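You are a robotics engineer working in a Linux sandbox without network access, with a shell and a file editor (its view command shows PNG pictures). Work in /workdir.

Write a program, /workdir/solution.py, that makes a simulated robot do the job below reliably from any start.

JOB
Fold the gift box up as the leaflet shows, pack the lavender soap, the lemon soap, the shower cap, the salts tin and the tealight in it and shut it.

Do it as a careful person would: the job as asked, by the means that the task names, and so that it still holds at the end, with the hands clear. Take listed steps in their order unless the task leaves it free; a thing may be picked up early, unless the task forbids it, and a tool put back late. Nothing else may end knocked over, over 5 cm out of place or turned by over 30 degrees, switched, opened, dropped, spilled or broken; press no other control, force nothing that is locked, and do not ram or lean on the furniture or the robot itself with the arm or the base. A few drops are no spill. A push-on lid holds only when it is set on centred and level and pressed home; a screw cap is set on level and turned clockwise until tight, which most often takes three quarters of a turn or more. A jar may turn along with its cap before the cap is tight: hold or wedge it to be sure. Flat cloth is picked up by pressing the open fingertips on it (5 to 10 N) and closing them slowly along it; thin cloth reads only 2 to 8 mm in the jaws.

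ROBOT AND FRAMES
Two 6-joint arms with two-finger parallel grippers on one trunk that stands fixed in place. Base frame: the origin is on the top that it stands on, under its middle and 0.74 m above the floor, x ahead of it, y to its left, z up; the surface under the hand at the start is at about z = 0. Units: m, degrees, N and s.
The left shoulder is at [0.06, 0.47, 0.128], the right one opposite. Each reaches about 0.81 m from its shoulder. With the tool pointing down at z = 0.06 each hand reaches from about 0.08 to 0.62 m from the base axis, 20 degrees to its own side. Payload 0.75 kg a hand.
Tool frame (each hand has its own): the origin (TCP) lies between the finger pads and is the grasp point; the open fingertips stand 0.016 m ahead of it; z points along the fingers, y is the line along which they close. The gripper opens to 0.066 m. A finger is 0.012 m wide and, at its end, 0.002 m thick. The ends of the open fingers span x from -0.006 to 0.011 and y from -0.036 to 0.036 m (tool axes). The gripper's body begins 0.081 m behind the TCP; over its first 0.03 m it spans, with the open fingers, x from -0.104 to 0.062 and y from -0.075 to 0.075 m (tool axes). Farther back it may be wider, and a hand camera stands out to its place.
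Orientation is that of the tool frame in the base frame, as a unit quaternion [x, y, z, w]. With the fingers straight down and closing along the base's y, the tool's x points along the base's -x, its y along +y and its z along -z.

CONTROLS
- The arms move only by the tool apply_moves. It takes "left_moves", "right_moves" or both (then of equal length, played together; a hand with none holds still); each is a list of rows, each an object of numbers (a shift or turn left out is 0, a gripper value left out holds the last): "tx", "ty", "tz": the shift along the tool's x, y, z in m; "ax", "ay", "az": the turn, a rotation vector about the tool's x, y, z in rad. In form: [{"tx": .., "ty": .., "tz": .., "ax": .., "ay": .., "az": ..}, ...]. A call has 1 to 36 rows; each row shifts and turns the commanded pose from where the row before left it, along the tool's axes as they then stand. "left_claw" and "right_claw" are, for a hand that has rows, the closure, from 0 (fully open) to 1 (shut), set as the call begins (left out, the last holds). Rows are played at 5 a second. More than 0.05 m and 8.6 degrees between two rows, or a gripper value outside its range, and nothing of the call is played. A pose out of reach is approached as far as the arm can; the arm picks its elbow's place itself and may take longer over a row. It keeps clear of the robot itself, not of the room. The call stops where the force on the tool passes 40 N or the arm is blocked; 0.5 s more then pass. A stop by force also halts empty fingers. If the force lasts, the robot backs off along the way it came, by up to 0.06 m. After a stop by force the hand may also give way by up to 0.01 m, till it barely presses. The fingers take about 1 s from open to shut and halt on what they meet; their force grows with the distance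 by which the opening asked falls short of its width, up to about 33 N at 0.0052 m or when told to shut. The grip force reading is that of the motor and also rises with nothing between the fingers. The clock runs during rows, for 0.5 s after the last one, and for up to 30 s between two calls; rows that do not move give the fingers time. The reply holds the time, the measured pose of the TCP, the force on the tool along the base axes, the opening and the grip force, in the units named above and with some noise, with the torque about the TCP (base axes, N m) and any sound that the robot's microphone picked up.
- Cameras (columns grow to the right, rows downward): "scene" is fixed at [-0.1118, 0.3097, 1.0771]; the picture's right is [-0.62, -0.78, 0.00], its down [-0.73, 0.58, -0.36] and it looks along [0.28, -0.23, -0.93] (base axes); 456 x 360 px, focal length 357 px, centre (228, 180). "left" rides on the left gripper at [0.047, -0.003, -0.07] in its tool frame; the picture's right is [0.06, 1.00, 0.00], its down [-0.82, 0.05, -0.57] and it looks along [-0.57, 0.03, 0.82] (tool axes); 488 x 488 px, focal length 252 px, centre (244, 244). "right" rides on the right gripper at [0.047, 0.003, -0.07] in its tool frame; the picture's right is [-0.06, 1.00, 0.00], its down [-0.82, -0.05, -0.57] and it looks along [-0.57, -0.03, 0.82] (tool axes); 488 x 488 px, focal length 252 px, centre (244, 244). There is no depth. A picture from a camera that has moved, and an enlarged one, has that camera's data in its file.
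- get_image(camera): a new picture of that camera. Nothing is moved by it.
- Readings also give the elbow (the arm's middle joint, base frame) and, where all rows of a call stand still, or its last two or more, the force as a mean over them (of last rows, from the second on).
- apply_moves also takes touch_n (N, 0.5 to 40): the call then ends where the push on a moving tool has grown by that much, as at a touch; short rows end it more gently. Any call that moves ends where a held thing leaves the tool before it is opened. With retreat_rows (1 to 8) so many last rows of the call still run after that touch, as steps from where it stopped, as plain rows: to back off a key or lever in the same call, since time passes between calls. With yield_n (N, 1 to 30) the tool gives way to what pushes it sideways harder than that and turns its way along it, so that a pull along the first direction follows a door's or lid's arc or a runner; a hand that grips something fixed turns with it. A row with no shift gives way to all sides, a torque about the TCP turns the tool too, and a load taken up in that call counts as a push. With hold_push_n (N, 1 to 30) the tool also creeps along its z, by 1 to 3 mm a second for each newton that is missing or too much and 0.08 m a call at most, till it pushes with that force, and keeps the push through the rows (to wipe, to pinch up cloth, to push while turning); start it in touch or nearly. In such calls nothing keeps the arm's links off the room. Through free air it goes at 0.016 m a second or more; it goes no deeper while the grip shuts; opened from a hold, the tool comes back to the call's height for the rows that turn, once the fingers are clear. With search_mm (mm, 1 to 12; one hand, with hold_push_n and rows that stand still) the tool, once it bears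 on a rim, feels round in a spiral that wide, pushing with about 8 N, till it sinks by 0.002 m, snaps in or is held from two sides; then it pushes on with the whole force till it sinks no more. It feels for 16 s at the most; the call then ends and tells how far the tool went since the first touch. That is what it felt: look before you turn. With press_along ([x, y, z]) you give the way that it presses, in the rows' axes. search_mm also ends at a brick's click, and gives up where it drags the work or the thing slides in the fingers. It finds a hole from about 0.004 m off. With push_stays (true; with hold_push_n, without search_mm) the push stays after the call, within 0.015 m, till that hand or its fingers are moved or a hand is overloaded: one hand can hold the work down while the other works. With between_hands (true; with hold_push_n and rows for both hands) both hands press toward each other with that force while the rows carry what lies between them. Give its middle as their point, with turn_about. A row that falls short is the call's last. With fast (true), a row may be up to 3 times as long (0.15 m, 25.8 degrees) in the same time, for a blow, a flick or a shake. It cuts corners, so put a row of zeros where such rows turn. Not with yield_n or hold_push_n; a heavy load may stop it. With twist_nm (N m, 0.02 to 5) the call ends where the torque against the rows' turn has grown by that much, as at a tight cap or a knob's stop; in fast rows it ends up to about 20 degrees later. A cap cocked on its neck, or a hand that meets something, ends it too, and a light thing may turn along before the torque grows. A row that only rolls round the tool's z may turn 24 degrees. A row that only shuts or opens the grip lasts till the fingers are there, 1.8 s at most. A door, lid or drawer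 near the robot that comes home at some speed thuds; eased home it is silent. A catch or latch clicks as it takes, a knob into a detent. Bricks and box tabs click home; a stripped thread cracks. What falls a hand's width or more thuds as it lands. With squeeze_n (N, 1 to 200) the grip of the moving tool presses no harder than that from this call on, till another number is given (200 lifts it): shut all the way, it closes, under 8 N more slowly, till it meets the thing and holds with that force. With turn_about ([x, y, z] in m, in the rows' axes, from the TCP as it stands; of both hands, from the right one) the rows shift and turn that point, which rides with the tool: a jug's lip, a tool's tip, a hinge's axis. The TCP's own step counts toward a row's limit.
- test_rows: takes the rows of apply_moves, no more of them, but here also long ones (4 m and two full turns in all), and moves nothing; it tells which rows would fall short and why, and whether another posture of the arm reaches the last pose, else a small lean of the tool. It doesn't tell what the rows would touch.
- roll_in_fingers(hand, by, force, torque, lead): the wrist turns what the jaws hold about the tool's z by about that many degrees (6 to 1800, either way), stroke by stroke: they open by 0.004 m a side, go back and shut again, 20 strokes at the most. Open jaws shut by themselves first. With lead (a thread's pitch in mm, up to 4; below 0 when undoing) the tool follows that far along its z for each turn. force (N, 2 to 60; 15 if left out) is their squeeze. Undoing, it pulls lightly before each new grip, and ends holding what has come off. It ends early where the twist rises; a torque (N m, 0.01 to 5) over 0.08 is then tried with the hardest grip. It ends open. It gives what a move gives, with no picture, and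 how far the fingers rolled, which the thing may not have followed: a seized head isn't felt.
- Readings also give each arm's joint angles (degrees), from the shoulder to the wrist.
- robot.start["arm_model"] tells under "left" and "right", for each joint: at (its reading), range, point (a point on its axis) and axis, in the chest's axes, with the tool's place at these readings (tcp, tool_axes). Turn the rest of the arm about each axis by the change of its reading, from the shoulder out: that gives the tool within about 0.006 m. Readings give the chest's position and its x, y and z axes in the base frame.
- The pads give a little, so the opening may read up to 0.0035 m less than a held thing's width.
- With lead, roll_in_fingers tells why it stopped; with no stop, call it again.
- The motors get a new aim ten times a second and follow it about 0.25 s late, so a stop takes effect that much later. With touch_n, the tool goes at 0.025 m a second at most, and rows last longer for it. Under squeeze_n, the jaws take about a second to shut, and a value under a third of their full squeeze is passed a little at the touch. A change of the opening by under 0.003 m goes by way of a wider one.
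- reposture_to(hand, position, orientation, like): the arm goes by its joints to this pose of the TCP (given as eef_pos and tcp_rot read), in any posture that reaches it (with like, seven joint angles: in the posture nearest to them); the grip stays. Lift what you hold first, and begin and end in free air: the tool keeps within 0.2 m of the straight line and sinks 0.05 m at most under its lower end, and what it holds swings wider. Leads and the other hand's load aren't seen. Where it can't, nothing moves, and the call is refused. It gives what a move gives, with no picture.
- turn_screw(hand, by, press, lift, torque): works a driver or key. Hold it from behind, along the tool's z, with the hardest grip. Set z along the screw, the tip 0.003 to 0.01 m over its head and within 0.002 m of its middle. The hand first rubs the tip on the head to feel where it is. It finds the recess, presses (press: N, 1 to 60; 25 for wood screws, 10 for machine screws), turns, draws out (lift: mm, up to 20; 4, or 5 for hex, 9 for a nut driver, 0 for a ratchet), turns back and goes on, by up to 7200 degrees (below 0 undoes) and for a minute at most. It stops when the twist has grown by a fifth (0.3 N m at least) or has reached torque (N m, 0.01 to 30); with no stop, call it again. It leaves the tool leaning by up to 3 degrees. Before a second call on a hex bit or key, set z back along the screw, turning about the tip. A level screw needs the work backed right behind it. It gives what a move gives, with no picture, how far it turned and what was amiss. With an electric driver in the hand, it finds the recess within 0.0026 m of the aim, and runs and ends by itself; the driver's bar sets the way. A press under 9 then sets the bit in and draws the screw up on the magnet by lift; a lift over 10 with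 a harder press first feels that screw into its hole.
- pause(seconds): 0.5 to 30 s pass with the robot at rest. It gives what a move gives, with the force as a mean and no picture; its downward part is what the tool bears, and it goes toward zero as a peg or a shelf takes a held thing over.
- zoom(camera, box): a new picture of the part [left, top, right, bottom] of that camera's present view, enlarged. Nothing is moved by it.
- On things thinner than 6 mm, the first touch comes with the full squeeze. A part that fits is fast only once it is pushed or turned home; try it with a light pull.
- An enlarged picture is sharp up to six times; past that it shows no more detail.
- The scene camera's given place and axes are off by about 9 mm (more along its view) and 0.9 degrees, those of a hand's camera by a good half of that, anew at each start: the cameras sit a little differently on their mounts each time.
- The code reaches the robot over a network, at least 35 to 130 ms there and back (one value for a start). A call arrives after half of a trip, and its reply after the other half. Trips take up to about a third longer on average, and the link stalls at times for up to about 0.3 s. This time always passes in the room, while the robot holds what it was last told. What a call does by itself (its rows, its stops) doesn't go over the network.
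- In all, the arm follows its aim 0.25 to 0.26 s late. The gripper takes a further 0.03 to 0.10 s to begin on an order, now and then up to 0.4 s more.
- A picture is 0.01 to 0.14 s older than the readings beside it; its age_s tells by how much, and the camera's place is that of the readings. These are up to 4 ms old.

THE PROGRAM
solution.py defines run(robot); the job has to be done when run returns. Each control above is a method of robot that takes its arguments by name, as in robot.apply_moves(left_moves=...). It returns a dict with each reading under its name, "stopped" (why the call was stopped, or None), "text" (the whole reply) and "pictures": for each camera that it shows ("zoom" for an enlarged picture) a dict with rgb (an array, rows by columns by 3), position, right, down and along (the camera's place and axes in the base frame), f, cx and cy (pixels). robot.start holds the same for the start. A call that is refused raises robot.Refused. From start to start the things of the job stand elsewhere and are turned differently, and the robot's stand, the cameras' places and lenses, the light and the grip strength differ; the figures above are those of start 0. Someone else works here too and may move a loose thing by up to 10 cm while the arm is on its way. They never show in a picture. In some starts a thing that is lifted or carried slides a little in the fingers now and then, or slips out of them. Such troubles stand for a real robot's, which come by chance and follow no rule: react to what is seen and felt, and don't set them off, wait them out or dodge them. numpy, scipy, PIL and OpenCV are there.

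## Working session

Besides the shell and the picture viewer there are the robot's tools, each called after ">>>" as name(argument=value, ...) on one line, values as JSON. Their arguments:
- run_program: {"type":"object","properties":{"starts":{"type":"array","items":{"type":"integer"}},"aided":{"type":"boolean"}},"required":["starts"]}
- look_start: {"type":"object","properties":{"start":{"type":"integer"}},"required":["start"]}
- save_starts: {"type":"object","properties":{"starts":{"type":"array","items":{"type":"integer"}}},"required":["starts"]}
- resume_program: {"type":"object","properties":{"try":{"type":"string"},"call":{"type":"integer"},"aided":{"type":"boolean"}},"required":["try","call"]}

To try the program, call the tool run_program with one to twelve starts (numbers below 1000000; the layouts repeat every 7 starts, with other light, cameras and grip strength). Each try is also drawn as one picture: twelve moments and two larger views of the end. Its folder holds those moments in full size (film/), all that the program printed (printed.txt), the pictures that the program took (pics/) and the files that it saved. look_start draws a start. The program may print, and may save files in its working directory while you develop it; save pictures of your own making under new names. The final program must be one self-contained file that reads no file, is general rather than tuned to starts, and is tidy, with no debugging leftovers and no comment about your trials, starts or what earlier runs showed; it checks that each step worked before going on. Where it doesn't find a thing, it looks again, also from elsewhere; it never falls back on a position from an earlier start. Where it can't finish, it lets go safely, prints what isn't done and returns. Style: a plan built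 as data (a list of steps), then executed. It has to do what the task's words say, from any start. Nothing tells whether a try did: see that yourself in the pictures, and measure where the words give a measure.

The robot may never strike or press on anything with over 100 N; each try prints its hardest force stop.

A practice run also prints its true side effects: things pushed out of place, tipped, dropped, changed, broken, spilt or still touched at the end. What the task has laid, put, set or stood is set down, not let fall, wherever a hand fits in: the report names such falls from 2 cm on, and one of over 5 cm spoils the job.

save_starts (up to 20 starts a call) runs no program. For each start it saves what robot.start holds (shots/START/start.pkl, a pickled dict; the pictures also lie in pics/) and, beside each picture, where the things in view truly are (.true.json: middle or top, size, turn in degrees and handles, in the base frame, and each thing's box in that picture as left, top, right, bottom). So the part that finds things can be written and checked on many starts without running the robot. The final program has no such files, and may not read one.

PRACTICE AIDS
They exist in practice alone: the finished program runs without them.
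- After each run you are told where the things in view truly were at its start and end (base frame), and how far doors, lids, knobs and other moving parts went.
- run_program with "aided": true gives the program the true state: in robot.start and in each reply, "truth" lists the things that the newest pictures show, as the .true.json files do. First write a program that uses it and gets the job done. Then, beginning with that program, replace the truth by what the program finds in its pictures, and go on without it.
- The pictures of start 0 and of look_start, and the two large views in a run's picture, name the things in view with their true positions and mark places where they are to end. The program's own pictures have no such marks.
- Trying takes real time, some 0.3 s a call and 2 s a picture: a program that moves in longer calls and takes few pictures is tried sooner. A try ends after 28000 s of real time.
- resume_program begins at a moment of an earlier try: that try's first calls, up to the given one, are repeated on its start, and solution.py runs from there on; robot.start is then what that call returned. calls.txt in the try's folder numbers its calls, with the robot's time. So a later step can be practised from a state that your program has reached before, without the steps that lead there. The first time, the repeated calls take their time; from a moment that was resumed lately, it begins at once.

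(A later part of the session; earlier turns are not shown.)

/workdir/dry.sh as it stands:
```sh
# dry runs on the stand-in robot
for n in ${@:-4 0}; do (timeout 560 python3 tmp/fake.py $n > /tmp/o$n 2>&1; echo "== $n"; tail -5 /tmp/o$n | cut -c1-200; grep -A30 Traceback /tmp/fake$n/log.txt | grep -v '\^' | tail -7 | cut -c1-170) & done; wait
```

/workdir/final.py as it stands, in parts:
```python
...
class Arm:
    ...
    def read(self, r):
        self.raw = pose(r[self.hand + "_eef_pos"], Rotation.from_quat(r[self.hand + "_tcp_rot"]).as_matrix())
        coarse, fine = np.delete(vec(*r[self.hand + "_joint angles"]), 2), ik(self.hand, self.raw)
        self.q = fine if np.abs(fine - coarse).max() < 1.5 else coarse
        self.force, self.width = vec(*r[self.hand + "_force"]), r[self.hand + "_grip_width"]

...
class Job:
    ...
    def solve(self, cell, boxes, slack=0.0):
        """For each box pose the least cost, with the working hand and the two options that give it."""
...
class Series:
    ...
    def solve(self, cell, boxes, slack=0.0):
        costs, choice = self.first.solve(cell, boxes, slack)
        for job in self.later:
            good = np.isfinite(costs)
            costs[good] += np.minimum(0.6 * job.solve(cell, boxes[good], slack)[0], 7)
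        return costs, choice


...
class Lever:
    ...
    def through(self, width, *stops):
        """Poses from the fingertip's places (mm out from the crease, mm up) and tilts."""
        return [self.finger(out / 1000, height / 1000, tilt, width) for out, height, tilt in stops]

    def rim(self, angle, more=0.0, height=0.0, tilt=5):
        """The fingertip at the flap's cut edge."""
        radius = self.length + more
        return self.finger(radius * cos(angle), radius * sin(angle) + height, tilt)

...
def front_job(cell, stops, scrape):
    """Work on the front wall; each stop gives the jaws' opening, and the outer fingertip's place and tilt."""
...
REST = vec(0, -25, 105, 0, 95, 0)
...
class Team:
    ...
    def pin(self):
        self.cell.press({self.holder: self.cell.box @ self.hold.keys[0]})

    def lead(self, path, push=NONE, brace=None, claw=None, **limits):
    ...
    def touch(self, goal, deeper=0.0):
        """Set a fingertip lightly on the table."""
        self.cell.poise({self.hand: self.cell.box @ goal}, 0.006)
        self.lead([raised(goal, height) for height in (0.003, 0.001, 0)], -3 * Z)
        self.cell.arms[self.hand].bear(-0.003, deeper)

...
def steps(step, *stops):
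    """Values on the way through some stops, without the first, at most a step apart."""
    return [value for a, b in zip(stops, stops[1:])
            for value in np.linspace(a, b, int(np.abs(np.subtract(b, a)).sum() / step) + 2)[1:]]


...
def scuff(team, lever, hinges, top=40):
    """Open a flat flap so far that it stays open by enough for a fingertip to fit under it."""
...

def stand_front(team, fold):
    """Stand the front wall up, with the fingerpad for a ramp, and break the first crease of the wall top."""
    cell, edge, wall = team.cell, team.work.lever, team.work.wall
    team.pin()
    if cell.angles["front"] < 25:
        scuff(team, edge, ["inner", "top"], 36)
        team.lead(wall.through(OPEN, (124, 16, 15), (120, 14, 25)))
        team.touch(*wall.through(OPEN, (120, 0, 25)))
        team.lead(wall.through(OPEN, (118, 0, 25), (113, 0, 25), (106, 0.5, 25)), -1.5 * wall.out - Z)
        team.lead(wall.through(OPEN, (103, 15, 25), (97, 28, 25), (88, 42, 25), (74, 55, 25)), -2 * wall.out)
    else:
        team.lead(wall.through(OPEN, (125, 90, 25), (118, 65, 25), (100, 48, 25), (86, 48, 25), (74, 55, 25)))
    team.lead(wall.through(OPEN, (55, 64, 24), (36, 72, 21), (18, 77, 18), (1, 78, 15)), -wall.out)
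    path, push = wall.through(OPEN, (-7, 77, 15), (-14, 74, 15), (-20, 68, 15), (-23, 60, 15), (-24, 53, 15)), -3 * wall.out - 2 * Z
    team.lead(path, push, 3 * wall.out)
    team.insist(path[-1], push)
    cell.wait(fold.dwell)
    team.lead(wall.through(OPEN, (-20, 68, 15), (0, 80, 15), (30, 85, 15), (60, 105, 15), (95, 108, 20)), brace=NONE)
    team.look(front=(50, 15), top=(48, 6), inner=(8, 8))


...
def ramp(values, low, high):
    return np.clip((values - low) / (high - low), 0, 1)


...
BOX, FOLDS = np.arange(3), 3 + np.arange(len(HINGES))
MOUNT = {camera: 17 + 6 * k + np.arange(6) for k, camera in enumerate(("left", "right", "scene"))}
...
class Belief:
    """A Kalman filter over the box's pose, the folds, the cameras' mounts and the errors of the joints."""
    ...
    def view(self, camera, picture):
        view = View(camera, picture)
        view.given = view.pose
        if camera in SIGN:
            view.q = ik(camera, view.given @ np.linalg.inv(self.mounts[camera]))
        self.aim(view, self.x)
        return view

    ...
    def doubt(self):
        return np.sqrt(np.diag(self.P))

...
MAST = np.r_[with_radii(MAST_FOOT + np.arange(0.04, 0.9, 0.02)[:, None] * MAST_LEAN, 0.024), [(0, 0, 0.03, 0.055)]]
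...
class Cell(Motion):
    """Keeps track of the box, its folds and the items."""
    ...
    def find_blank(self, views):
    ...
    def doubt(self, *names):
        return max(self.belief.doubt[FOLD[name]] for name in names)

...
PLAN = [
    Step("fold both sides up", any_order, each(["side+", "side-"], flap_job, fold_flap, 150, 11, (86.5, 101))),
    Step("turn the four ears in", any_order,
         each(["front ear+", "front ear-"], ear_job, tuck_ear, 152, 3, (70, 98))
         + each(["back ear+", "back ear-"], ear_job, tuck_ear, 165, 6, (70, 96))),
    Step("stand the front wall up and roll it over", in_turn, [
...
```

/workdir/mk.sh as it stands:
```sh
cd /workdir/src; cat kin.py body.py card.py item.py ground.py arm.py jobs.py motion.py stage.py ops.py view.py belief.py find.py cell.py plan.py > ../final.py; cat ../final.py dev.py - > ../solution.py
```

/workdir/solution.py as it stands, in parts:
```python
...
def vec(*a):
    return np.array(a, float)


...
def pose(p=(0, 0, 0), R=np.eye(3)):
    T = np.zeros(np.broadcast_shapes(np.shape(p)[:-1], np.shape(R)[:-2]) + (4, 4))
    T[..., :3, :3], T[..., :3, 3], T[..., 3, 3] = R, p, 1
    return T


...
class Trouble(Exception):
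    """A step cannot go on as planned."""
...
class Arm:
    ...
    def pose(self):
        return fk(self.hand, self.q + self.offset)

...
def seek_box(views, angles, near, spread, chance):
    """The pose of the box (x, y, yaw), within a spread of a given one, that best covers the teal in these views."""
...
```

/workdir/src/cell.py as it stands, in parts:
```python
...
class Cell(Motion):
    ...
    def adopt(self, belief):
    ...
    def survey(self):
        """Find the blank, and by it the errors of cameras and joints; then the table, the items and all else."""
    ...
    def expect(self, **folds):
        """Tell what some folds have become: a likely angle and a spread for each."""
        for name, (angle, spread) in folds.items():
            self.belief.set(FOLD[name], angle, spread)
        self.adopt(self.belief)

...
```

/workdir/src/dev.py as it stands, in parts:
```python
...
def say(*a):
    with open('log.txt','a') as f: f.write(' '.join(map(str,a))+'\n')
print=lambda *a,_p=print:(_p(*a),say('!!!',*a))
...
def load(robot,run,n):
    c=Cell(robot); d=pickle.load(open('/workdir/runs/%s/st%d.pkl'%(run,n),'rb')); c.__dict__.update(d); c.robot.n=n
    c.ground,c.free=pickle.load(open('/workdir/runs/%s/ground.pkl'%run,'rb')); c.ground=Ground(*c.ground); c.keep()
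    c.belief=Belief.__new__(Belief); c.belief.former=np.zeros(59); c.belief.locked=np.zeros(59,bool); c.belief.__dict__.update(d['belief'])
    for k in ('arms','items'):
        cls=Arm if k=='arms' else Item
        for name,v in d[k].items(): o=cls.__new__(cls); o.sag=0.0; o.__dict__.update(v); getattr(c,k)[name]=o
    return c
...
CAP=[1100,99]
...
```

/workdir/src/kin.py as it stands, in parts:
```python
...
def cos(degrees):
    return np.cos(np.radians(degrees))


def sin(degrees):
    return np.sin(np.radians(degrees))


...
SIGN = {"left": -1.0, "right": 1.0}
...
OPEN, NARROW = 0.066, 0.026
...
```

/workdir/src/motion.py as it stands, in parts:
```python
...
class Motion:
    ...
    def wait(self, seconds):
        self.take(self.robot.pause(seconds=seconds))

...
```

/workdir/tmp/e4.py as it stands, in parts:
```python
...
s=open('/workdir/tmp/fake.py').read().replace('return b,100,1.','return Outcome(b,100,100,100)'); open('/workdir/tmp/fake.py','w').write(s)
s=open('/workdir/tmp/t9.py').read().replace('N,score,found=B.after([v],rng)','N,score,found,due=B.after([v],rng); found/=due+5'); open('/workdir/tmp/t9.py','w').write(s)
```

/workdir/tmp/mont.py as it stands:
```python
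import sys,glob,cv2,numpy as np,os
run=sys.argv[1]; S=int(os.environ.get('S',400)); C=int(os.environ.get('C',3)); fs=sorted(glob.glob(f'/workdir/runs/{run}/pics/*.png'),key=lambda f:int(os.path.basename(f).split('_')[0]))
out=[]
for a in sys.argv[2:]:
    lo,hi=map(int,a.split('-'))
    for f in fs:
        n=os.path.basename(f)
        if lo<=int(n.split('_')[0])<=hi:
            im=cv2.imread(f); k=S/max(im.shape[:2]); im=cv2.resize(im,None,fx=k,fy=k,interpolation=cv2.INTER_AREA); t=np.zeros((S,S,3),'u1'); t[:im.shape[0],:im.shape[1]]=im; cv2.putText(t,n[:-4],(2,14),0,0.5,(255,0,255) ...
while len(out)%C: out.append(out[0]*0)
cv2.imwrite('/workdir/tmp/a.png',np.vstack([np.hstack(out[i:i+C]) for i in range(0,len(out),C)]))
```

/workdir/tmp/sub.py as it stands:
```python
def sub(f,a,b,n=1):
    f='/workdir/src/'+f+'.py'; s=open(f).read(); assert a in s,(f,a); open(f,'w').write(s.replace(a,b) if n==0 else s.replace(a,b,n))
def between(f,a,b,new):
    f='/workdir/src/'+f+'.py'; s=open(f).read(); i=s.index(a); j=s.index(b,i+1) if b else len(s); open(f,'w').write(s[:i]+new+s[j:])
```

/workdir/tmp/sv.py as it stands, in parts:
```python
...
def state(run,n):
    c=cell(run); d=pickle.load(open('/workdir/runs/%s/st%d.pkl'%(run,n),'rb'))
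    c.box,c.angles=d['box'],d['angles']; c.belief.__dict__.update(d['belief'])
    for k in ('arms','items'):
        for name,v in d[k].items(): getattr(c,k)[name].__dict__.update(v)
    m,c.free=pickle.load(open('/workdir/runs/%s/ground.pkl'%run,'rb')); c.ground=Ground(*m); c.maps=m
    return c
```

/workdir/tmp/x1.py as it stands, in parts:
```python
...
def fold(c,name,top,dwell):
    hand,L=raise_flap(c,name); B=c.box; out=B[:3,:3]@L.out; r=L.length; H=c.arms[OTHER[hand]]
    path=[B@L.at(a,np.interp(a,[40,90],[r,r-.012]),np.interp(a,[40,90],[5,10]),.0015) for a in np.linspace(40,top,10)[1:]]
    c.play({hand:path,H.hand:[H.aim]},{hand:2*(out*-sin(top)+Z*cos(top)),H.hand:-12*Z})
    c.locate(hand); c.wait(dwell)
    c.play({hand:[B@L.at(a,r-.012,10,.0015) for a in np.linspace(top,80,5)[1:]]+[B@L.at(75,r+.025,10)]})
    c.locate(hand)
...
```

View /workdir/tmp/a.png

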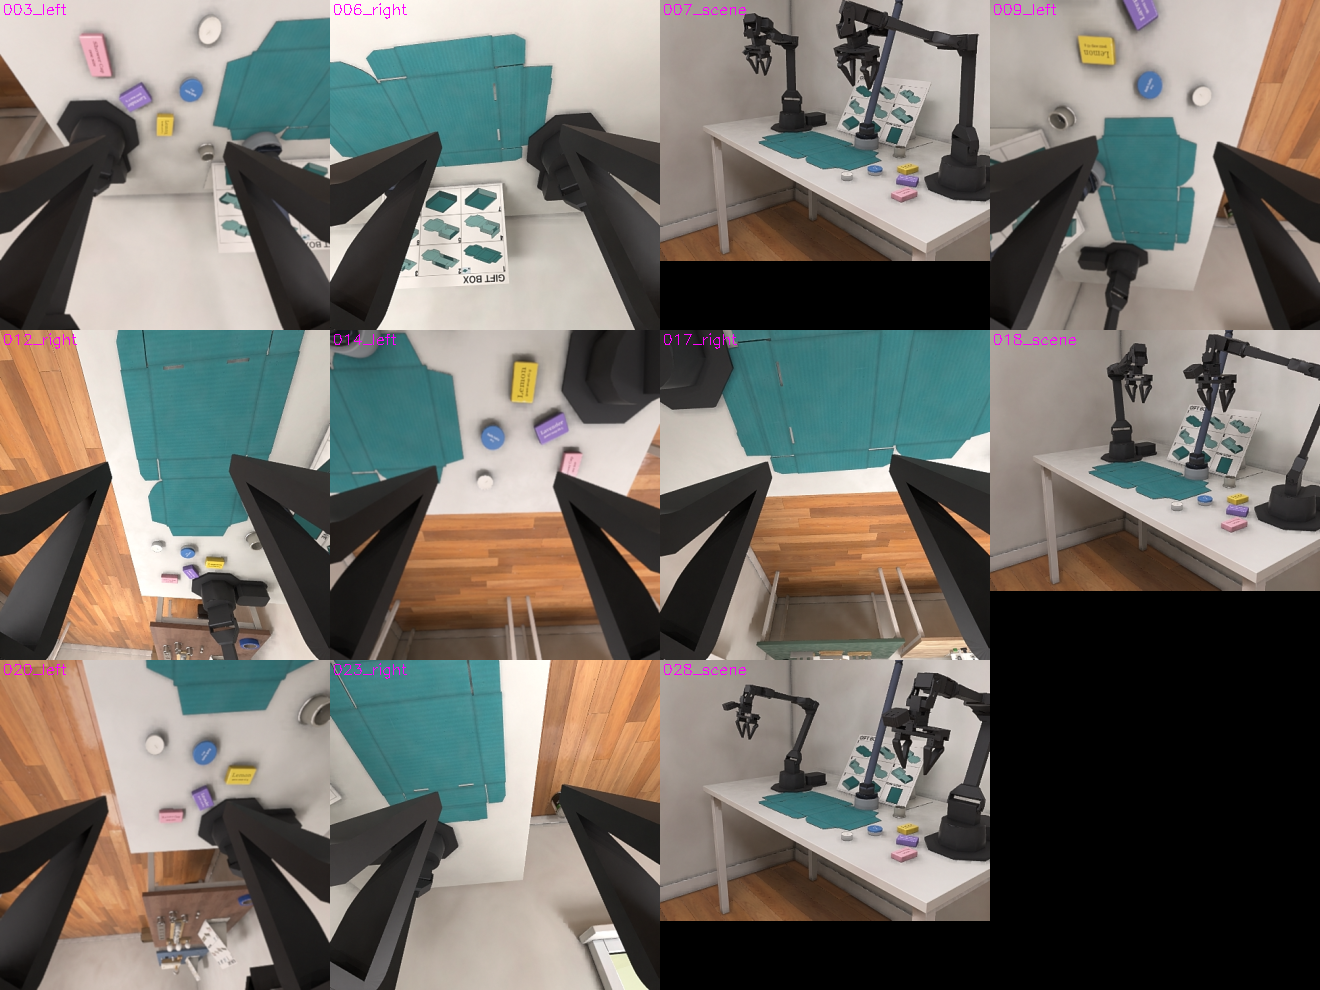

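>>> save_starts(starts=[69,67])

```text
shots/69: start.pkl, pics/000_scene.true.json, pics/000_right.true.json, pics/000_left.true.json
shots/67: start.pkl, pics/000_scene.true.json, pics/000_right.true.json, pics/000_left.true.json
```

```bash
cd /workdir; grep -n "def seek_box" -A26 src/*.py | cut -d- -f3- ; grep -n "class Arm" -A40 src/arm.py | grep -n -E "def balls|def read|def __init__" -A7 | cut -c1-170 | head -50; cat runs/095_start69/pics/028_scene.json
```

```text
src/find.py:18:def seek_box(views, angles, near, spread, chance):
    """The pose of the box (x, y, yaw), within a spread of a given one, that best covers the teal in these views."""
    tries = near + spread * chance.uniform(-1, 1, (int(np.prod(spread / vec(0.012, 0.012, 4))) + 200, 3))
    points = card_points(angles)
    points = points[chance.permutation(len(points))[:200]]
    fields = [cv2.GaussianBlur(view.clear * (2.5 * view.teal - 1.5), (0, 0), 1.5) for view in views]

    def score(tries):
        placed = apply(flat(*tries.T), points)
        return sum(sample(field, view.project(placed)).mean(1) for view, field in zip(views, fields))
    return search(score, tries, vec(0.015, 0.015, 5), chance, 7, 25)[0]


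def likeness(view, item):
    """How much each pixel looks like the item, whose colour pales where it is too bright; for the white one, how light it is."""
    hue, saturation, value = np.moveaxis(view.hsv, 2, 0)
    if item.hue is None:
        return 10 * np.log(view.rgb.min(2) + 20)
    colour = cv2.cvtColor(np.float32([[(item.hue, item.saturation, 1)]]), cv2.COLOR_HSV2RGB)
    gain = np.where(view.rgb.max(2) < view.top, 1, view.rgb.min(2) / colour.min())
    due = cv2.cvtColor(np.minimum(gain[..., None] * colour, view.top) / 255, cv2.COLOR_RGB2HSV)
    off = np.min([np.abs((hue - shade + 180) % 360 - 180) for shade in (item.hue, (item.hue + due[..., 0]) / 2, due[..., 0])], 0)
    return ramp(off, 22, 12) * ramp(saturation / np.maximum(due[..., 1], 0.08), 0.25, 0.65) * ramp(value, 0.15, 0.25)


def outline_match(view, field, item, poses):
    """For each pose of an item: how well its outline fits a view, summed over the outline, and how much of it is seen."""
4:22-    def __init__(self, hand, reading):
5-23-        self.hand = hand
6-24-        self.offset, self.bias, self.push = np.zeros(6), np.zeros(6), np.zeros(3)
7-25-        self.rise, self.sag = 0.0, 0.0
8-26-        self.read(reading)
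9-27-        self.command, self.goal = self.raw, self.q
10-28-
11:29-    def read(self, r):
12-30-        self.raw = pose(r[self.hand + "_eef_pos"], Rotation.from_quat(r[self.hand + "_tcp_rot"]).as_matrix())
13-31-        coarse, fine = np.delete(vec(*r[self.hand + "_joint angles"]), 2), ik(self.hand, self.raw)
14-32-        self.q = fine if np.abs(fine - coarse).max() < 1.5 else coarse
15-33-        self.force, self.width = vec(*r[self.hand + "_force"]), r[self.hand + "_grip_width"]
16-34-
17-35-    @property
18-36-    def pose(self):
--
26:44-    def balls(self):
27-45-        return balls(self.hand, self.q + self.offset, self.width)
28-46-
29-47-    def felt(self, q, width):
30-48-        """Balls that cover the arm where the robot's own guard, which goes by the readings, takes it to be."""
31-49-        return balls(self.hand, q - self.offset, width)
32-50-
33-51-    def lag(self, q, way):
{"position": [1.0013, 1.0119, 0.4375], "right": [-0.7901, 0.613, 0.0], "down": [0.1519, 0.1958, -0.9688], "along": [-0.5939, -0.7654, -0.2478], "f": 494.5, "cx": 228.0, "cy": 180.0, "age_s": 0.03}
```

```bash
cd /workdir; python3 - <<'EOF'
import glob,json,re,numpy as np
seen={}
for f in glob.glob('runs/*/pics/000_scene.json')+glob.glob('shots/*/pics/000_scene.json'):
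    n=int(re.findall(r'(\d+)/pics',f)[0]); seen[n]=json.load(open(f))
print(len(seen))
rows=[]
for n,j in seen.items():
    p=np.array(j['position']); d=p-np.array([0.2,0,0]); rows.append((round(np.degrees(np.arcsin(d[2]/np.linalg.norm(d)))),n,n%7,np.round(p,2).tolist(),round(np.linalg.norm(d),2),j['f']))
rows.sort()
for r in rows[:22]: print(r)
print([r[0] for r in rows[22:]])
EOF
cat > tmp/rp.py <<'EOF'
# replay the pictures of a clean run
exec(open('/workdir/tmp/sv.py').read())
import json,cv2
def pics(run): return sorted(glob.glob(f'/workdir/runs/{run}/pics/*.png'),key=lambda f:int(os.path.basename(f).split('_')[0]))
def pic(f):
    j=json.load(open(f[:-3]+'json')); j['rgb']=cv2.imread(f)[...,::-1].copy(); return os.path.basename(f)[:-4].split('_')[1],j
def cell2(start):
    class R: start=pickle.load(open(f'/workdir/shots/{S_[0]}/start.pkl','rb')) if S_.__setitem__(0,S_[0]) is None else 0; Refused=Exception
    return Cell(R)
S_=[0]
def mk(start): S_[0]=start; return cell2(start)
def shot(c,f):
    cam,p=pic(f); v=c.belief.view(cam,p)
    if cam in SIGN: c.arms[cam].q=v.q
    v.screens=np.concatenate([MAST]+[a.balls for h,a in c.arms.items() if h!=cam]); v.width=0.0658 if cam in SIGN else 0; v.name=os.path.basename(f); return v
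def rounds(c,run):
    fs=pics(run)[3:]; out=[]
    for k in (0,11):
        vs=[shot(c,f) for f in fs[k:k+10]]
        for a in c.arms.values(): a.q=REST
        out.append([shot(c,fs[k+10])]+vs)
    return out
EOF
cat > tmp/t69.py <<'EOF'
exec(open('/workdir/tmp/rp.py').read())
c=mk(69); views=rounds(c,'095_start69')[0]
take=Belief.take
def t(s,v,*a):
    o=take(s,v,*a); print(v.name,np.round(o),np.round(s.x[BOX],3),np.round(s.doubt[BOX],3),np.round(s.x[MOUNT['scene']],3)); return o
Belief.take=t
print(c.find_blank(views))
EOF
python3 tmp/t69.py
```

```text
45
(19, 69, 6, [1.0, 1.01, 0.44], np.float64(1.36), 494.5)
(26, 47, 5, [-0.62, 0.57, 0.48], np.float64(1.1), 408.3)
(36, 61, 5, [-0.54, -0.92, 0.87], np.float64(1.46), 494.5)
(37, 71, 1, [0.81, 0.61, 0.65], np.float64(1.08), 408.2)
(39, 105, 0, [-0.56, 0.84, 0.92], np.float64(1.46), 494.5)
(40, 7, 0, [-0.35, 0.69, 0.73], np.float64(1.14), 354.5)
(40, 51, 2, [-0.28, -0.73, 0.74], np.float64(1.14), 399.9)
(42, 58, 2, [-0.77, -1.03, 1.28], np.float64(1.91), 494.5)
(43, 75, 5, [-0.37, 0.89, 0.97], np.float64(1.43), 494.5)
(44, 1, 1, [0.67, 0.66, 0.77], np.float64(1.12), 400.4)
(44, 68, 5, [-0.25, -0.9, 0.97], np.float64(1.39), 494.5)
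(51, 103, 5, [-0.39, 0.45, 0.92], np.float64(1.19), 390.2)
(66, 3, 3, [0.37, 0.42, 1.04], np.float64(1.14), 298.6)
(67, 56, 0, [-0.17, -0.26, 1.07], np.float64(1.17), 333.1)
(67, 107, 2, [-0.28, 0.37, 1.42], np.float64(1.54), 465.5)
(68, 0, 0, [-0.11, 0.31, 1.08], np.float64(1.16), 356.7)
(68, 12, 5, [-0.13, 0.28, 1.1], np.float64(1.19), 348.0)
(68, 67, 4, [0.75, -0.02, 1.37], np.float64(1.48), 494.5)
(69, 63, 0, [-0.32, 0.12, 1.41], np.float64(1.51), 494.5)
(69, 72, 2, [-0.12, 0.28, 1.11], np.float64(1.19), 345.9)
(70, 13, 6, [0.55, 0.16, 1.04], np.float64(1.11), 339.8)
(70, 77, 0, [-0.32, -0.01, 1.43], np.float64(1.52), 494.5)
[71, 72, 72, 72, 72, 72, 73, 73, 73, 74, 74, 74, 75, 75, 75, 75, 77, 77, 77, 78, 79, 79, 80]
028_scene.png [288. 191. 192.] [ 0.154 -0.215  1.807] [0.018 0.015 0.799] [-0.    -0.002 -0.001  0.015  0.035 -0.032]
028_scene.png [234. 226. 266.] [ 7.60000e-02 -1.55000e-01  1.81369e+02] [0.019 0.019 1.017] [-0.004 -0.    -0.01   1.916 -0.637  2.091]
028_scene.png [287. 244. 272.] [ 4.20000e-02 -2.19000e-01  1.83671e+02] [0.02  0.019 1.075] [-0.003 -0.01  -0.004  2.373 -0.998  0.692]
028_scene.png [144. 155. 228.] [ 1.70000e-02 -3.43000e-01  3.55157e+02] [0.021 0.02  1.076] [-1.000e-03 -4.000e-03  1.400e-02  2.358e+00  1.493e+00 -2.437e+00]
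003_left.png [336. 158. 171.] [ 0.159 -0.22   2.106] [0.008 0.007 0.635] [-0.001 -0.003  0.     0.018 -0.225 -0.115]
006_right.png [625. 253. 262.] [ 0.174 -0.216  2.928] [0.003 0.005 0.406] [ 0.004 -0.002 -0.011 -0.073 -0.705 -0.343]
007_scene.png [290. 194. 197.] [ 0.174 -0.216  2.882] [0.003 0.005 0.371] [ 0.004 -0.002 -0.011 -0.091 -0.722 -0.306]
009_left.png [556. 380. 387.] [ 0.171 -0.208  2.642] [0.003 0.003 0.334] [ 0.005 -0.001 -0.015 -0.103 -0.495 -0.238]
012_right.png [736. 248. 248.] [ 0.171 -0.207  2.559] [0.002 0.003 0.3  ] [ 0.005 -0.001 -0.015 -0.103 -0.441 -0.211]
014_left.png [390. 129. 140.] [ 0.171 -0.206  2.458] [0.002 0.002 0.271] [ 0.004 -0.001 -0.016 -0.103 -0.379 -0.177]
017_right.png [770. 181. 182.] [ 0.171 -0.205  2.458] [0.002 0.002 0.246] [ 0.004 -0.001 -0.017 -0.107 -0.379 -0.174]
018_scene.png [288. 192. 195.] [ 0.171 -0.205  2.451] [0.002 0.002 0.24 ] [ 0.004 -0.001 -0.017 -0.101 -0.387 -0.17 ]
020_left.png [197.  97.  97.] [ 0.171 -0.205  2.527] [0.002 0.002 0.229] [ 0.006 -0.001 -0.017 -0.105 -0.421 -0.197]
023_right.png [563. 165. 165.] [ 0.171 -0.204  2.51 ] [0.002 0.001 0.223] [ 0.006 -0.001 -0.018 -0.106 -0.411 -0.19 ]
True
```

```bash
cd /workdir; python3 - <<'EOF'
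exec(open('/workdir/tmp/sub.py').read())
between('cell','''        guesses = []
        for heading in (0, 90, 180, 270):''','''    def expect(self''','''        for leading in (views[:1], [view for view in views if view.camera in SIGN]):
            outcomes = []
            for heading in (0, 90, 180, 270):
                belief = copy.deepcopy(self.belief)
                belief.x[BOX] = seek_box(leading, {}, vec(0.2, 0, heading), vec(0.35, 0.45, 45), self.chance)
                outcomes.append(belief.after(views, self.chance, True))
            best = max(outcomes, key=lambda outcome: outcome.score)
            if best.good:
                self.adopt(best.belief)
                return True
        return False

''')
EOF
sh mk.sh </dev/null; cp old/final_095.py solution.py; grep -n "def find_blank" -A20 src/cell.py | tail -8; cat > tmp/t69.py <<'EOF'
exec(open('/workdir/tmp/rp.py').read())
import time
for seed in (1,2):
    c=mk(69); c.chance=np.random.default_rng(seed); R=rounds(c,'095_start69'); t=time.time()
    def no(p): raise Trouble('offline')
    c.approach=no; c.look_round=lambda swing=0:list(R[seed-1]); 
    after=Belief.after
    def a(s,*k):
        o=after(s,*k); print('   ',np.round(o[1:]),np.round(o.belief.x[BOX],3),'%.0f'%(time.time()-t)); return o
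    Belief.after=a; c.survey(); Belief.after=after
    print(np.round(c.box[:2,3],3),[(i.name[:3],np.round(i.pose[:2,3],3).tolist()) for i in c.items.values()],'%.0f'%(time.time()-t))
EOF
(python3 tmp/t69.py > tmp/t69.out 2>&1 &) ; ls runs/095_start67/pics/*.png | xargs -n1 basename | sort -n | sed 's/.png//;s/_\(.\).*/\1/' | tr '\n' ' '; grep -n "def stand_job" -B32 -A32 src/jobs.py | cut -d- -f2-
```

```text
96-        return False
97-
98-    def expect(self, **folds):
99-        """Tell what some folds have become: a likely angle and a spread for each."""
100-        for name, (angle, spread) in folds.items():
101-            self.belief.set(FOLD[name], angle, spread)
102-        self.adopt(self.belief)
103-
000l 000r 000s 003l 006r 007s 009l 012r 014l 017r 018s 021l 024r 029s 033l 034s 040r 063r 076r 077s 085r 105r 117r 118s 122r 135r 136s 140r 153r 154s 157l 163l 164s 169l 173r 174s 179s 181s 184r 185s 189l 202l 203s 207r 219r 220s 224r 225s 230s 233r 234s 238r 257r 274r 291r 304r 308r 309s 312r 331r 343r 348r 349s 351l 356l 361l 363r 364s 369s 371r 372s 375r 394r 406r 412r 413s 417r 436r 448r 452r 453s 456r 478r 490r 491s 494r 512r 524r 528r 529s 532r 550r 562r 566r 567s 570r 588r 600r 604r 605s 608r 626r 638r 642r 643s 646r 664r 677r 682r 683s 686r 704r 715r 720r 721s 724r 742r 754r 759r 760s 763r 781r 792r 797r 798s 801r 819r 831r 835r 836s 839r 857r 868r 872r 873s 876r 894r 906r 910r 
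EAR_JAWS, EAR_START = 0.036, 10


def ear_pose(name, angle, roll, side=86.0):
    """An upright hand astride an ear's upper edge; it turns only part of the way with an ear that points outward."""
    s, t = (-1 if name.endswith("-") else 1), (-1 if name.startswith("front") else 1)
    along, facing = (vec(-s * sin(a), t * cos(a), 0) for a in (angle, np.clip(EAR_START, angle, angle + 45)))
    root = vec(s * (HX + 0.037 * cos(side) / sin(side)), t * EAR_Y, 0.037)
    return aim(root + 0.046 * along, -Z, roll * np.cross(Z, facing), (0.002, 0, TIP))


def ear_job(cell, fold):
    name, angles = fold.name, cell.angles
    turns = np.r_[angles[name], np.linspace(max(angles[name], EAR_START), fold.top, 6)]
    works = [Option([ear_pose(name, a, roll) for a in turns], roll=roll) for roll in (1, -1)]
    rows = (-0.06, 0, 0.06, 0.115) + (-0.115,) * int(angles["front"] < 3)
    spots = [(x, y, CARD) for y in rows for x in (-0.065, -0.02, 0.02, 0.065)]
    return Job(Part(works, [EAR_JAWS] * 2 + [0] * 5), pressing(spots), [{**angles, name: a} for a in turns])


def front_job(cell, stops, scrape):
    """Work on the front wall; each stop gives the jaws' opening, and the outer fingertip's place and tilt."""
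    angles, works = cell.angles, []
    for x, roll in itertools.product((0, -0.022, 0.022), (1, -1)):
        edge, wall = Lever((x, -INNER_Y), -Y, 0.0515, roll), Lever((x, -HY), -Y, 0, roll)
        works.append(Option([wall.through(*stop)[0] for stop in stops], 5 * abs(x), wall.line, lever=edge, wall=wall))
    spots = [(x, y, CARD) for y in (0.03, 0.01, 0.055) for x in (0, -0.022, 0.022)]
    shapes = [angles] + [{**angles, "front": f, "top": t, "inner": 0} for f, t in ((55, 0), (90, 0), (90, 50), (90, 150))]
    return Job(Part(works, [width for width, _ in stops], scrape=scrape), pressing(spots, X), shapes)


212:def stand_job(cell, fold):
    lying = cell.angles["front"] < 25
    stops = [(123, 0, 5), (113, 2, 25)] if lying else [(125, 90, 25), (100, 48, 25)]
    return front_job(cell, [(OPEN, stop) for stop in stops + [(55, 64, 24), (-24, 53, 15)]], lying * Y)


def roll_job(cell, fold):
    return front_job(cell, [(0.056, (115, 75, 32)), (0.056, (100, 40, 32)), (0.056, (2, 33, 32)), (0, (0, 8, -8)), (0, (0, 8, 8))], NONE)


LINES, HOOK, RAISED = (0, 0.035, -0.035), 0.048, 33
Way = collections.namedtuple("Way", "x tilt roll")


def item_tops(cell):
    """The middle of each packed item's top, in the box frame."""
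    return [vec(*apply(np.linalg.inv(cell.box), item.pose[:3, 3])[:2], CARD + item.size[2]) for item in cell.placed() if cell.holds(item)]


def lid_shapes(cell, *pairs):
    return [{**cell.angles, "back": back, "lid": lid} for back, lid in pairs]


def wing_pose(way, back, lid):
    """A hand that holds a wing by its upper edge."""
    place = frames({"back": back, "lid": lid, "wing+": 90, "wing-": 90})["wing+" if way.x > 0 else "wing-"]
    point = apply(place, (way.x + 0.028 * np.sign(way.x), 0.208, CARD / 2))
    return aim(point, leaning(-Y, 0.45 * (back + lid)), way.roll * X, (0.002, 0, TIP))


def back_bend(cell, fold):
    """How far back wall and lid are bent by a wing; if the back wall will not stay up by itself, the lid shares the bend."""
    return (fold.top, 0) if cell.setbacks < 2 else (32, 36)
```

```bash
cd /workdir; S=330 C=4 python3 tmp/mont.py 095_start67 238-308 312-348 375-412; cat tmp/t69.out
```

```text
(no output)
```

View /workdir/tmp/a.png

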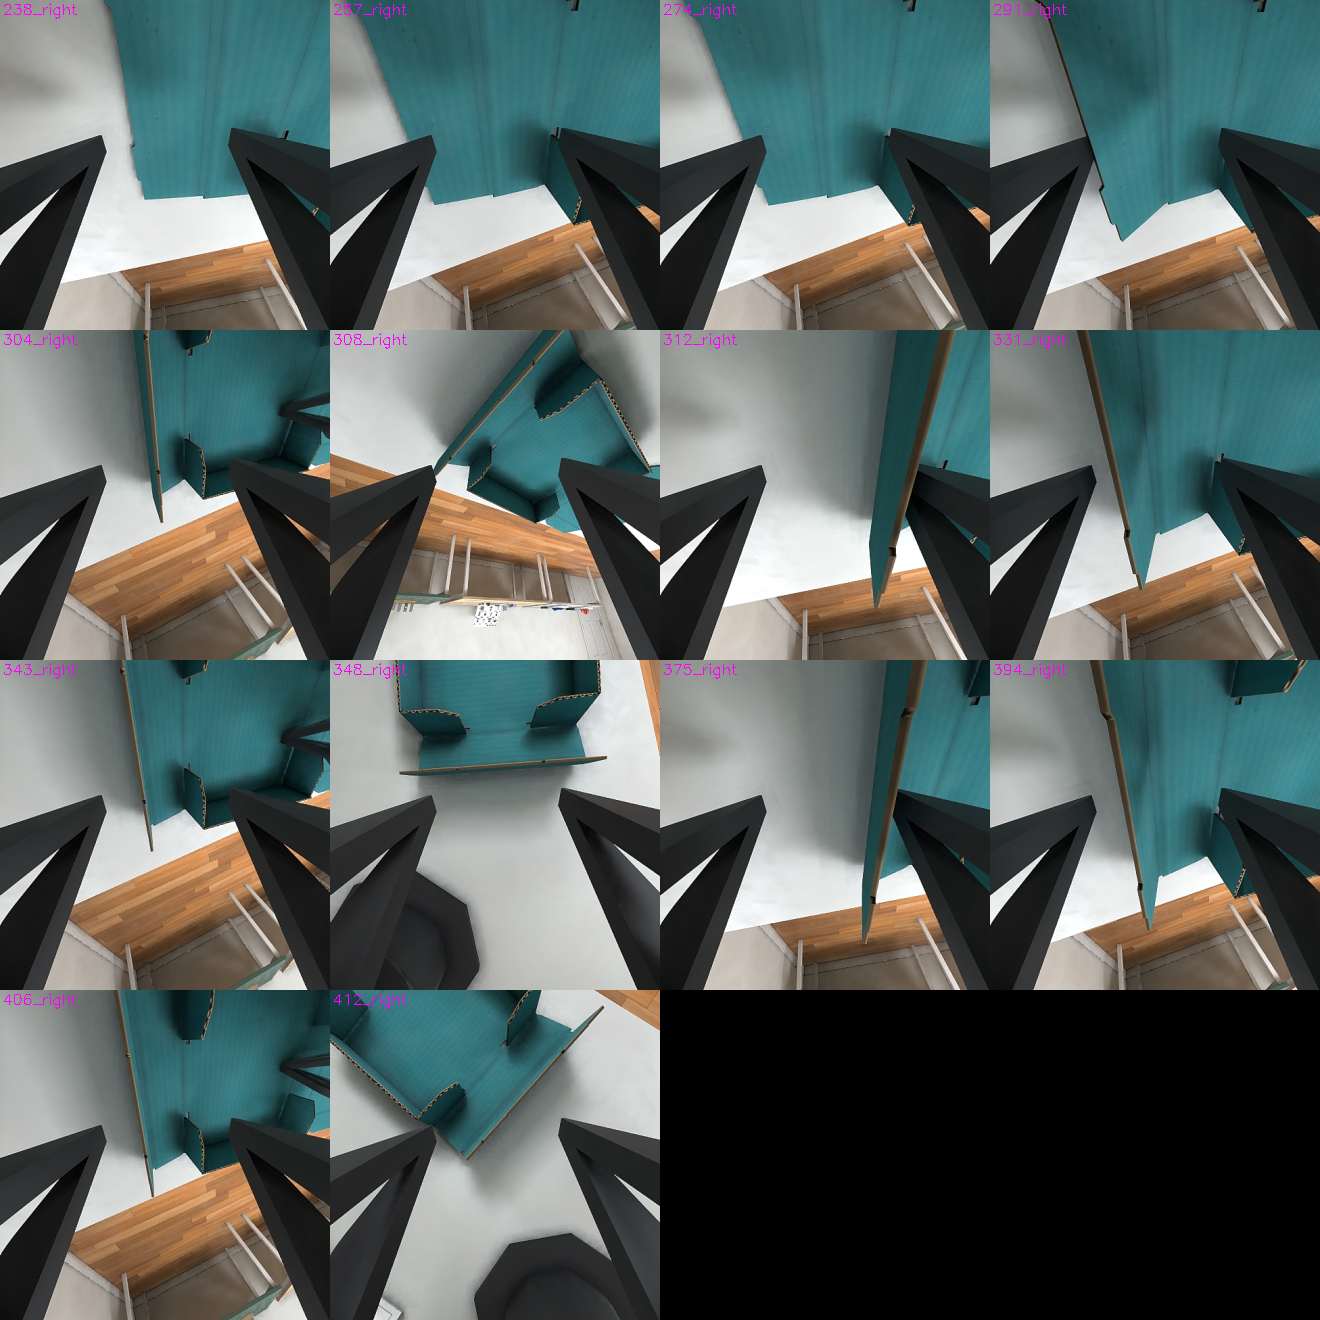

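```bash
cd /workdir; cat tmp/t69.out; grep -n "class Lever" -A30 src/jobs.py | cut -d- -f2-; grep -n -E '"(front|top|inner)"|INNER_Y|^CARD|WALL' src/card.py | cut -c1-170; for s in 73 77; do ls runs/095_start$s/pics/*.png | xargs -n1 basename | sort -n | sed 's/.png//;s/_\(.\).*/\1/' | sed -n 14,60p | tr '\n' ' '; echo; grep -v -E "apply_moves$|get_image$|pause$" runs/095_start$s/calls.txt | head -5; done
```

```text
    [5036. 2185. 2233.] [ 0.171 -0.204  2.51 ] 2
    [3552. 1617. 2767.] [ 1.35000e-01 -6.80000e-02  1.81374e+02] 21
    [3307. 1487. 2547.] [ 1.09000e-01 -6.40000e-02  1.81293e+02] 34
    [3138. 1417. 2577.] [ 1.33000e-01 -1.80000e-01  1.85639e+02] 44
[ 0.171 -0.204] [('sho', [0.252, 0.413]), ('lav', [0.167, 0.354]), ('lem', [0.086, 0.286]), ('sal', [0.185, 0.229]), ('tea', [0.293, 0.211])] 55
    [4722. 2091. 2200.] [ 0.171 -0.204  2.531] 2
    [3079. 1602. 2681.] [ 1.58000e-01 -1.96000e-01  1.85438e+02] 8
    [3023. 1613. 2632.] [ 1.52000e-01 -1.99000e-01  1.85077e+02] 23
    [4631. 2147. 2267.] [ 1.68000e-01 -2.04000e-01  3.62218e+02] 24
[ 0.171 -0.204] [('sho', [0.251, 0.413]), ('lav', [0.166, 0.354]), ('lem', [0.086, 0.286]), ('sal', [0.185, 0.229]), ('tea', [0.292, 0.21])] 35
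132:class Lever:
    """Poses of a hand whose outer finger works on a flap that lies beyond a crease."""

    def __init__(self, crease, out, length, roll, aside=0):
        self.crease, self.out, self.length, self.roll, self.aside = vec(*crease, 0), out, length, roll, aside
        self.along = np.cross(Z, out)
        self.line = self.crease @ self.along

    def finger(self, out, height, tilt, width=OPEN):
        point = self.crease + out * self.out + (height + 0.0055 * sin(abs(self.aside))) * Z
        return aim(point, leaning(self.out, tilt, self.along, self.aside), self.roll * self.out,
                   (0.002, self.roll * width / 2, TIP))

    def through(self, width, *stops):
        """Poses from the fingertip's places (mm out from the crease, mm up) and tilts."""
        return [self.finger(out / 1000, height / 1000, tilt, width) for out, height, tilt in stops]

    def rim(self, angle, more=0.0, height=0.0, tilt=5):
        """The fingertip at the flap's cut edge."""
        radius = self.length + more
        return self.finger(radius * cos(angle), radius * sin(angle) + height, tilt)

    def face(self, angle, width=NARROW):
        """The fingertip on the flap's outer face."""
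        radius = self.length - np.interp(angle, (0, 40, 90), (0.004, 0.009, 0.012))
        return self.finger(radius * cos(angle), radius * sin(angle) + 0.001,
                           np.interp(angle, (20, 65, 150), (5, 15, 28)), width)


def flap_job(cell, fold):
    """Raise a side, a wing or the lid's flap."""
5:CARD = 0.003
6:HX, HY, WALL = 0.1015, 0.0915, 0.053
7:EAR_Y, TOP_Y, INNER_Y, LID_Y, FLAP_Y, WING_X = 0.0885, 0.1445, 0.151, 0.145, 0.3175, 0.0975
16:        "front": ("floor", (0, -HY), (-1, 0), both([(0.1028, -TOP_Y), (0.1028, -HY)])),
17:        "top": ("front", (0, -TOP_Y), (-1, 0), both([(0.0988, -INNER_Y), (0.0988, -TOP_Y)])),
18:        "inner": ("top", (0, -INNER_Y), (-1, 0), both([(0.097, -0.2025), (0.0988, -INNER_Y)])),
41:PLATES = [(name, PANELS[name][3]) for name in NAMES] + [("inner", tab) for tab in TABS]
029s 030s 034r 035s 041s 044r 045s 050r 072r 084r 085s 093r 121r 122s 125r 152r 153s 155l 161l 162s 167l 171r 172s 177s 180r 181s 184r 204r 215r 216s 220r 232r 233s 237l 249l 250s 254r 266r 267s 272r 284r 285s 289l 294l 295s 300l 302l 
93 214.9 s test_rows
95 217.5 s test_rows
121 265.2 s test_rows
123 267.8 s test_rows
627 1305.3 s test_rows
029s 030s 035r 057r 072r 073s 077r 101r 120r 133r 138l 139s 142l 143s 148s 150l 151s 154r 167r 168s 172l 192l 202l 203s 207l 219l 220s 223r 228r 229s 234r 237l 238s 243s 245s 247l 248s 251r 263r 264s 268l 280l 281s 285l 290s 292s 294l 
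49 118.9 s test_rows
51 121.4 s test_rows
665 1374.8 s test_rows
```

```bash
cd /workdir; cat > tmp/e2.py <<'EOF'
exec(open('/workdir/tmp/sub.py').read())
sub('cell','''            for heading in (0, 90, 180, 270):
                belief''','''            for heading in (0, 180, 90, 270):
                belief''')
sub('cell','''                outcomes.append(belief.after(views, self.chance, True))
''','''                outcomes.append(belief.after(views, self.chance, True))
                if outcomes[-1].found > 0.88 * outcomes[-1].due:
                    break
''')
between('jobs','def stand_job(cell, fold):','def roll_job','''def kinked(angles):
    """Whether the inner wall is bent so far that the front wall can't be raised by it."""
    return angles["top"] + angles["inner"] > 30


def under_kink(angles):
    """Stops by which the jaws come down astride the inner wall, and the outer one raises the front wall by its own end."""
    slopes = np.cumsum([angles[name] for name in ("front", "top", "inner")])
    out, up = np.array([cos(slopes), sin(slopes)]) @ (53, 6.5, 51.5)
    arc = [(56 * cos(a) - 5, max(56 * sin(a) - 11, 2), 25) for a in np.linspace(np.clip(slopes[0], 10, 60), 66, 5)]
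    above, below = (max(out + 30 - 0.47 * (up - height - 14), arc[0][0] + 14) for height in (up, arc[0][1]))
    return [(above, up, 25), ((above + below) / 2, (up + arc[0][1]) / 2, 25), (below, arc[0][1], 25), *arc, (10, 46, 20), (2, 48, 15)]


def stand_job(cell, fold):
    flat_out = cell.angles["front"] < 25 and not kinked(cell.angles)
    stops = ([(123, 0, 5), (113, 2, 25)] if flat_out else [(125, 90, 25), (100, 48, 25)]) + [(55, 64, 24)]
    if kinked(cell.angles):
        stops = under_kink(cell.angles)[::3]
    return front_job(cell, [(OPEN, stop) for stop in stops + [(-24, 53, 15)]], flat_out * Y)


''')
between('ops','def stand_front(team, fold):','    path, push = wall.through(OPEN, (-7, 77','''def ramp_up(team):
    """Raise the front wall by the far end of the inner wall, with the fingerpad for a ramp."""
    edge, wall = team.work.lever, team.work.wall
    if team.cell.angles["front"] < 25:
        scuff(team, edge, ["inner", "top"], 36)
        team.lead(wall.through(OPEN, (124, 16, 15), (120, 14, 25)))
        team.touch(*wall.through(OPEN, (120, 0, 25)))
        team.lead(wall.through(OPEN, (118, 0, 25), (113, 0, 25), (106, 0.5, 25)), -1.5 * wall.out - Z)
        team.lead(wall.through(OPEN, (103, 15, 25), (97, 28, 25), (88, 42, 25), (74, 55, 25)), -2 * wall.out)
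    else:
        team.lead(wall.through(OPEN, (125, 90, 25), (118, 65, 25), (100, 48, 25), (86, 48, 25), (74, 55, 25)))
    team.lead(wall.through(OPEN, (55, 64, 24), (36, 72, 21), (18, 77, 18), (1, 78, 15)), -wall.out)


def stand_front(team, fold):
    """Stand the front wall up and break the first crease of the wall top."""
    cell, wall = team.cell, team.work.wall
    team.pin()
    if kinked(cell.angles):
        path = wall.through(OPEN, *under_kink(cell.angles))
        team.lead(path[:3])
        team.lead(path[3:], -3 * wall.out, 3 * wall.out)
        cell.wait(fold.dwell)
        team.lead(wall.through(OPEN, (8, 58, 15), (8, 68, 15), (1, 78, 15)))
    else:
        ramp_up(team)
''')
EOF
python3 tmp/e2.py; sh mk.sh <<'EOF'
PLAN[3:]=[]
CAP[0]=480
_ramp=ramp_up
ONCE=[]
def ramp_up(team):
    c=team.cell; f=c.robot.start['pictures']['scene']; k=int(abs(f['position'][0])*1e4)%6
    if ONCE: return _ramp(team)
    ONCE.append(1); edge=team.work.lever; th=(62,75,90,105,85,70)[k]; say('FORCED',k,th)
    scuff(team, edge, ["inner", "top"], 36)
    team.lead([edge.rim(20,0.012),edge.rim(20,0.004)])
    team.lead([edge.rim(a,-0.003,tilt=12) for a in steps(9,20,th)], -4*edge.out); c.wait(3)
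    team.lead([edge.rim(a,-0.002,tilt=12) for a in steps(12,th,25)]+[edge.rim(25,0.014)])
    if k%2: return _ramp(team)
    raise Trouble('forced kink')
EOF
grep -n "def play" -A32 src/motion.py src/arm.py | cut -d- -f3- | head -48; timeout 100 sh dry.sh 4 | tail -5
```

```text
src/motion.py:24:    def play(self, paths, push=None, claw=None, carrying=False, **limits):
        """Lead hands along their paths together; push gives forces (N) and claw the jaws' openings (m)."""
        paths = {hand: self.arms[hand].eased(list(path)) for hand, path in paths.items()}
        length = max(len(path) for path in paths.values())
        groups = {hand: self.arms[hand].rows(path + [path[-1]] * (length - len(path)), (push or {}).get(hand, NONE))
                  for hand, path in paths.items()}
        rows = {hand: [] for hand in paths}
        for step in zip(*groups.values()):
            for hand, group in zip(groups, step):
                rows[hand] += group + [{}] * (max(map(len, step)) - len(group))
        claws = {hand + "_claw": float(np.clip(1 - width / OPEN, 0, 1)) for hand, width in (claw or {}).items()}
        for k in range(0, max(map(len, rows.values())), 36):
            moves = {hand + "_moves": rows[hand][k:k + 36] for hand in rows}
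            self.take(self.robot.apply_moves(**moves, **claws, **limits))
            if "out of reach" in self.reply["text"]:
                for hand in paths:
                    self.arms[hand].halt()
                self.caution = min(self.caution + 0.004, 0.012)
                raise Short("a pose was out of reach")
            if self.reply["stopped"]:
                pushing = {hand: (arm.aim, arm.push) for hand, arm in self.arms.items() if arm.push.any()}
                for arm in self.arms.values():
                    arm.halt()
                if "left the tool" not in self.reply["stopped"] or carrying:
                    raise Trouble(self.reply["stopped"])
                ends = {hand: [T] for hand, (T, _) in pushing.items()} | {hand: paths[hand][-1:] for hand in paths}
                return self.play(ends, {hand: force for hand, (_, force) in pushing.items()}, claw, True)

    def go(self, hand, goal, step=0.03, push=NONE, **limits):
        self.play({hand: blend(self.arms[hand].aim, goal, step)}, {hand: push}, **limits)

    def jaws(self, hand, width, rows=3, **limits):
        self.play({hand: [self.arms[hand].aim] * rows}, None, {hand: width}, **limits)
== 4
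The box is folded, packed and shut.
ok sim 514 cpu 10.4
```

```bash
cd /workdir; cat > tmp/k.py <<'EOF'
exec(open('/workdir/tmp/sv.py').read())
c=state('094_start54',293)
for f,t,i in ((18.7,10,46),(0,5,30),(2,40,30),(50,20,20)):
    c.angles.update(front=f,top=t,inner=i); print([tuple(int(x) for x in s) for s in under_kink(c.angles)], stand_job(c,PLAN[2].parts[0]).solve(c,c.box[None],0.001)[0])
EOF
python3 tmp/k.py; python3 -c "import solution"; for s in 66 67 69 70 73 74 75 77 64 71 76; do python3 -c "
import json;j=json.load(open('runs/095_start$s/pics/000_scene.json'));print($s,int(abs(j['position'][0])*1e4)%6,end='; ')"; done
```

```text
[(106, 69, 25), (91, 38, 25), (76, 6, 25), (48, 6, 25), (43, 17, 25), (36, 26, 25), (27, 34, 25), (17, 40, 25), (10, 46, 20), (2, 48, 15)] [0.81666667]
[(138, 30, 25), (131, 16, 25), (125, 2, 25), (50, 2, 25), (46, 11, 25), (39, 23, 25), (29, 33, 25), (17, 40, 25), (10, 46, 20), (2, 48, 15)] [0.81666667]
[(110, 55, 25), (97, 28, 25), (85, 2, 25), (50, 2, 25), (46, 11, 25), (39, 23, 25), (29, 33, 25), (17, 40, 25), (10, 46, 20), (2, 48, 15)] [0.81666667]
[(72, 98, 25), (58, 65, 25), (44, 31, 25), (30, 31, 25), (27, 34, 25), (24, 36, 25), (21, 38, 25), (17, 40, 25), (10, 46, 20), (2, 48, 15)] [0.81666667]
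66 3; 67 0; 69 5; 70 1; 73 3; 74 0; 75 5; 77 3; 64 4; 71 1; 76 2; 
```

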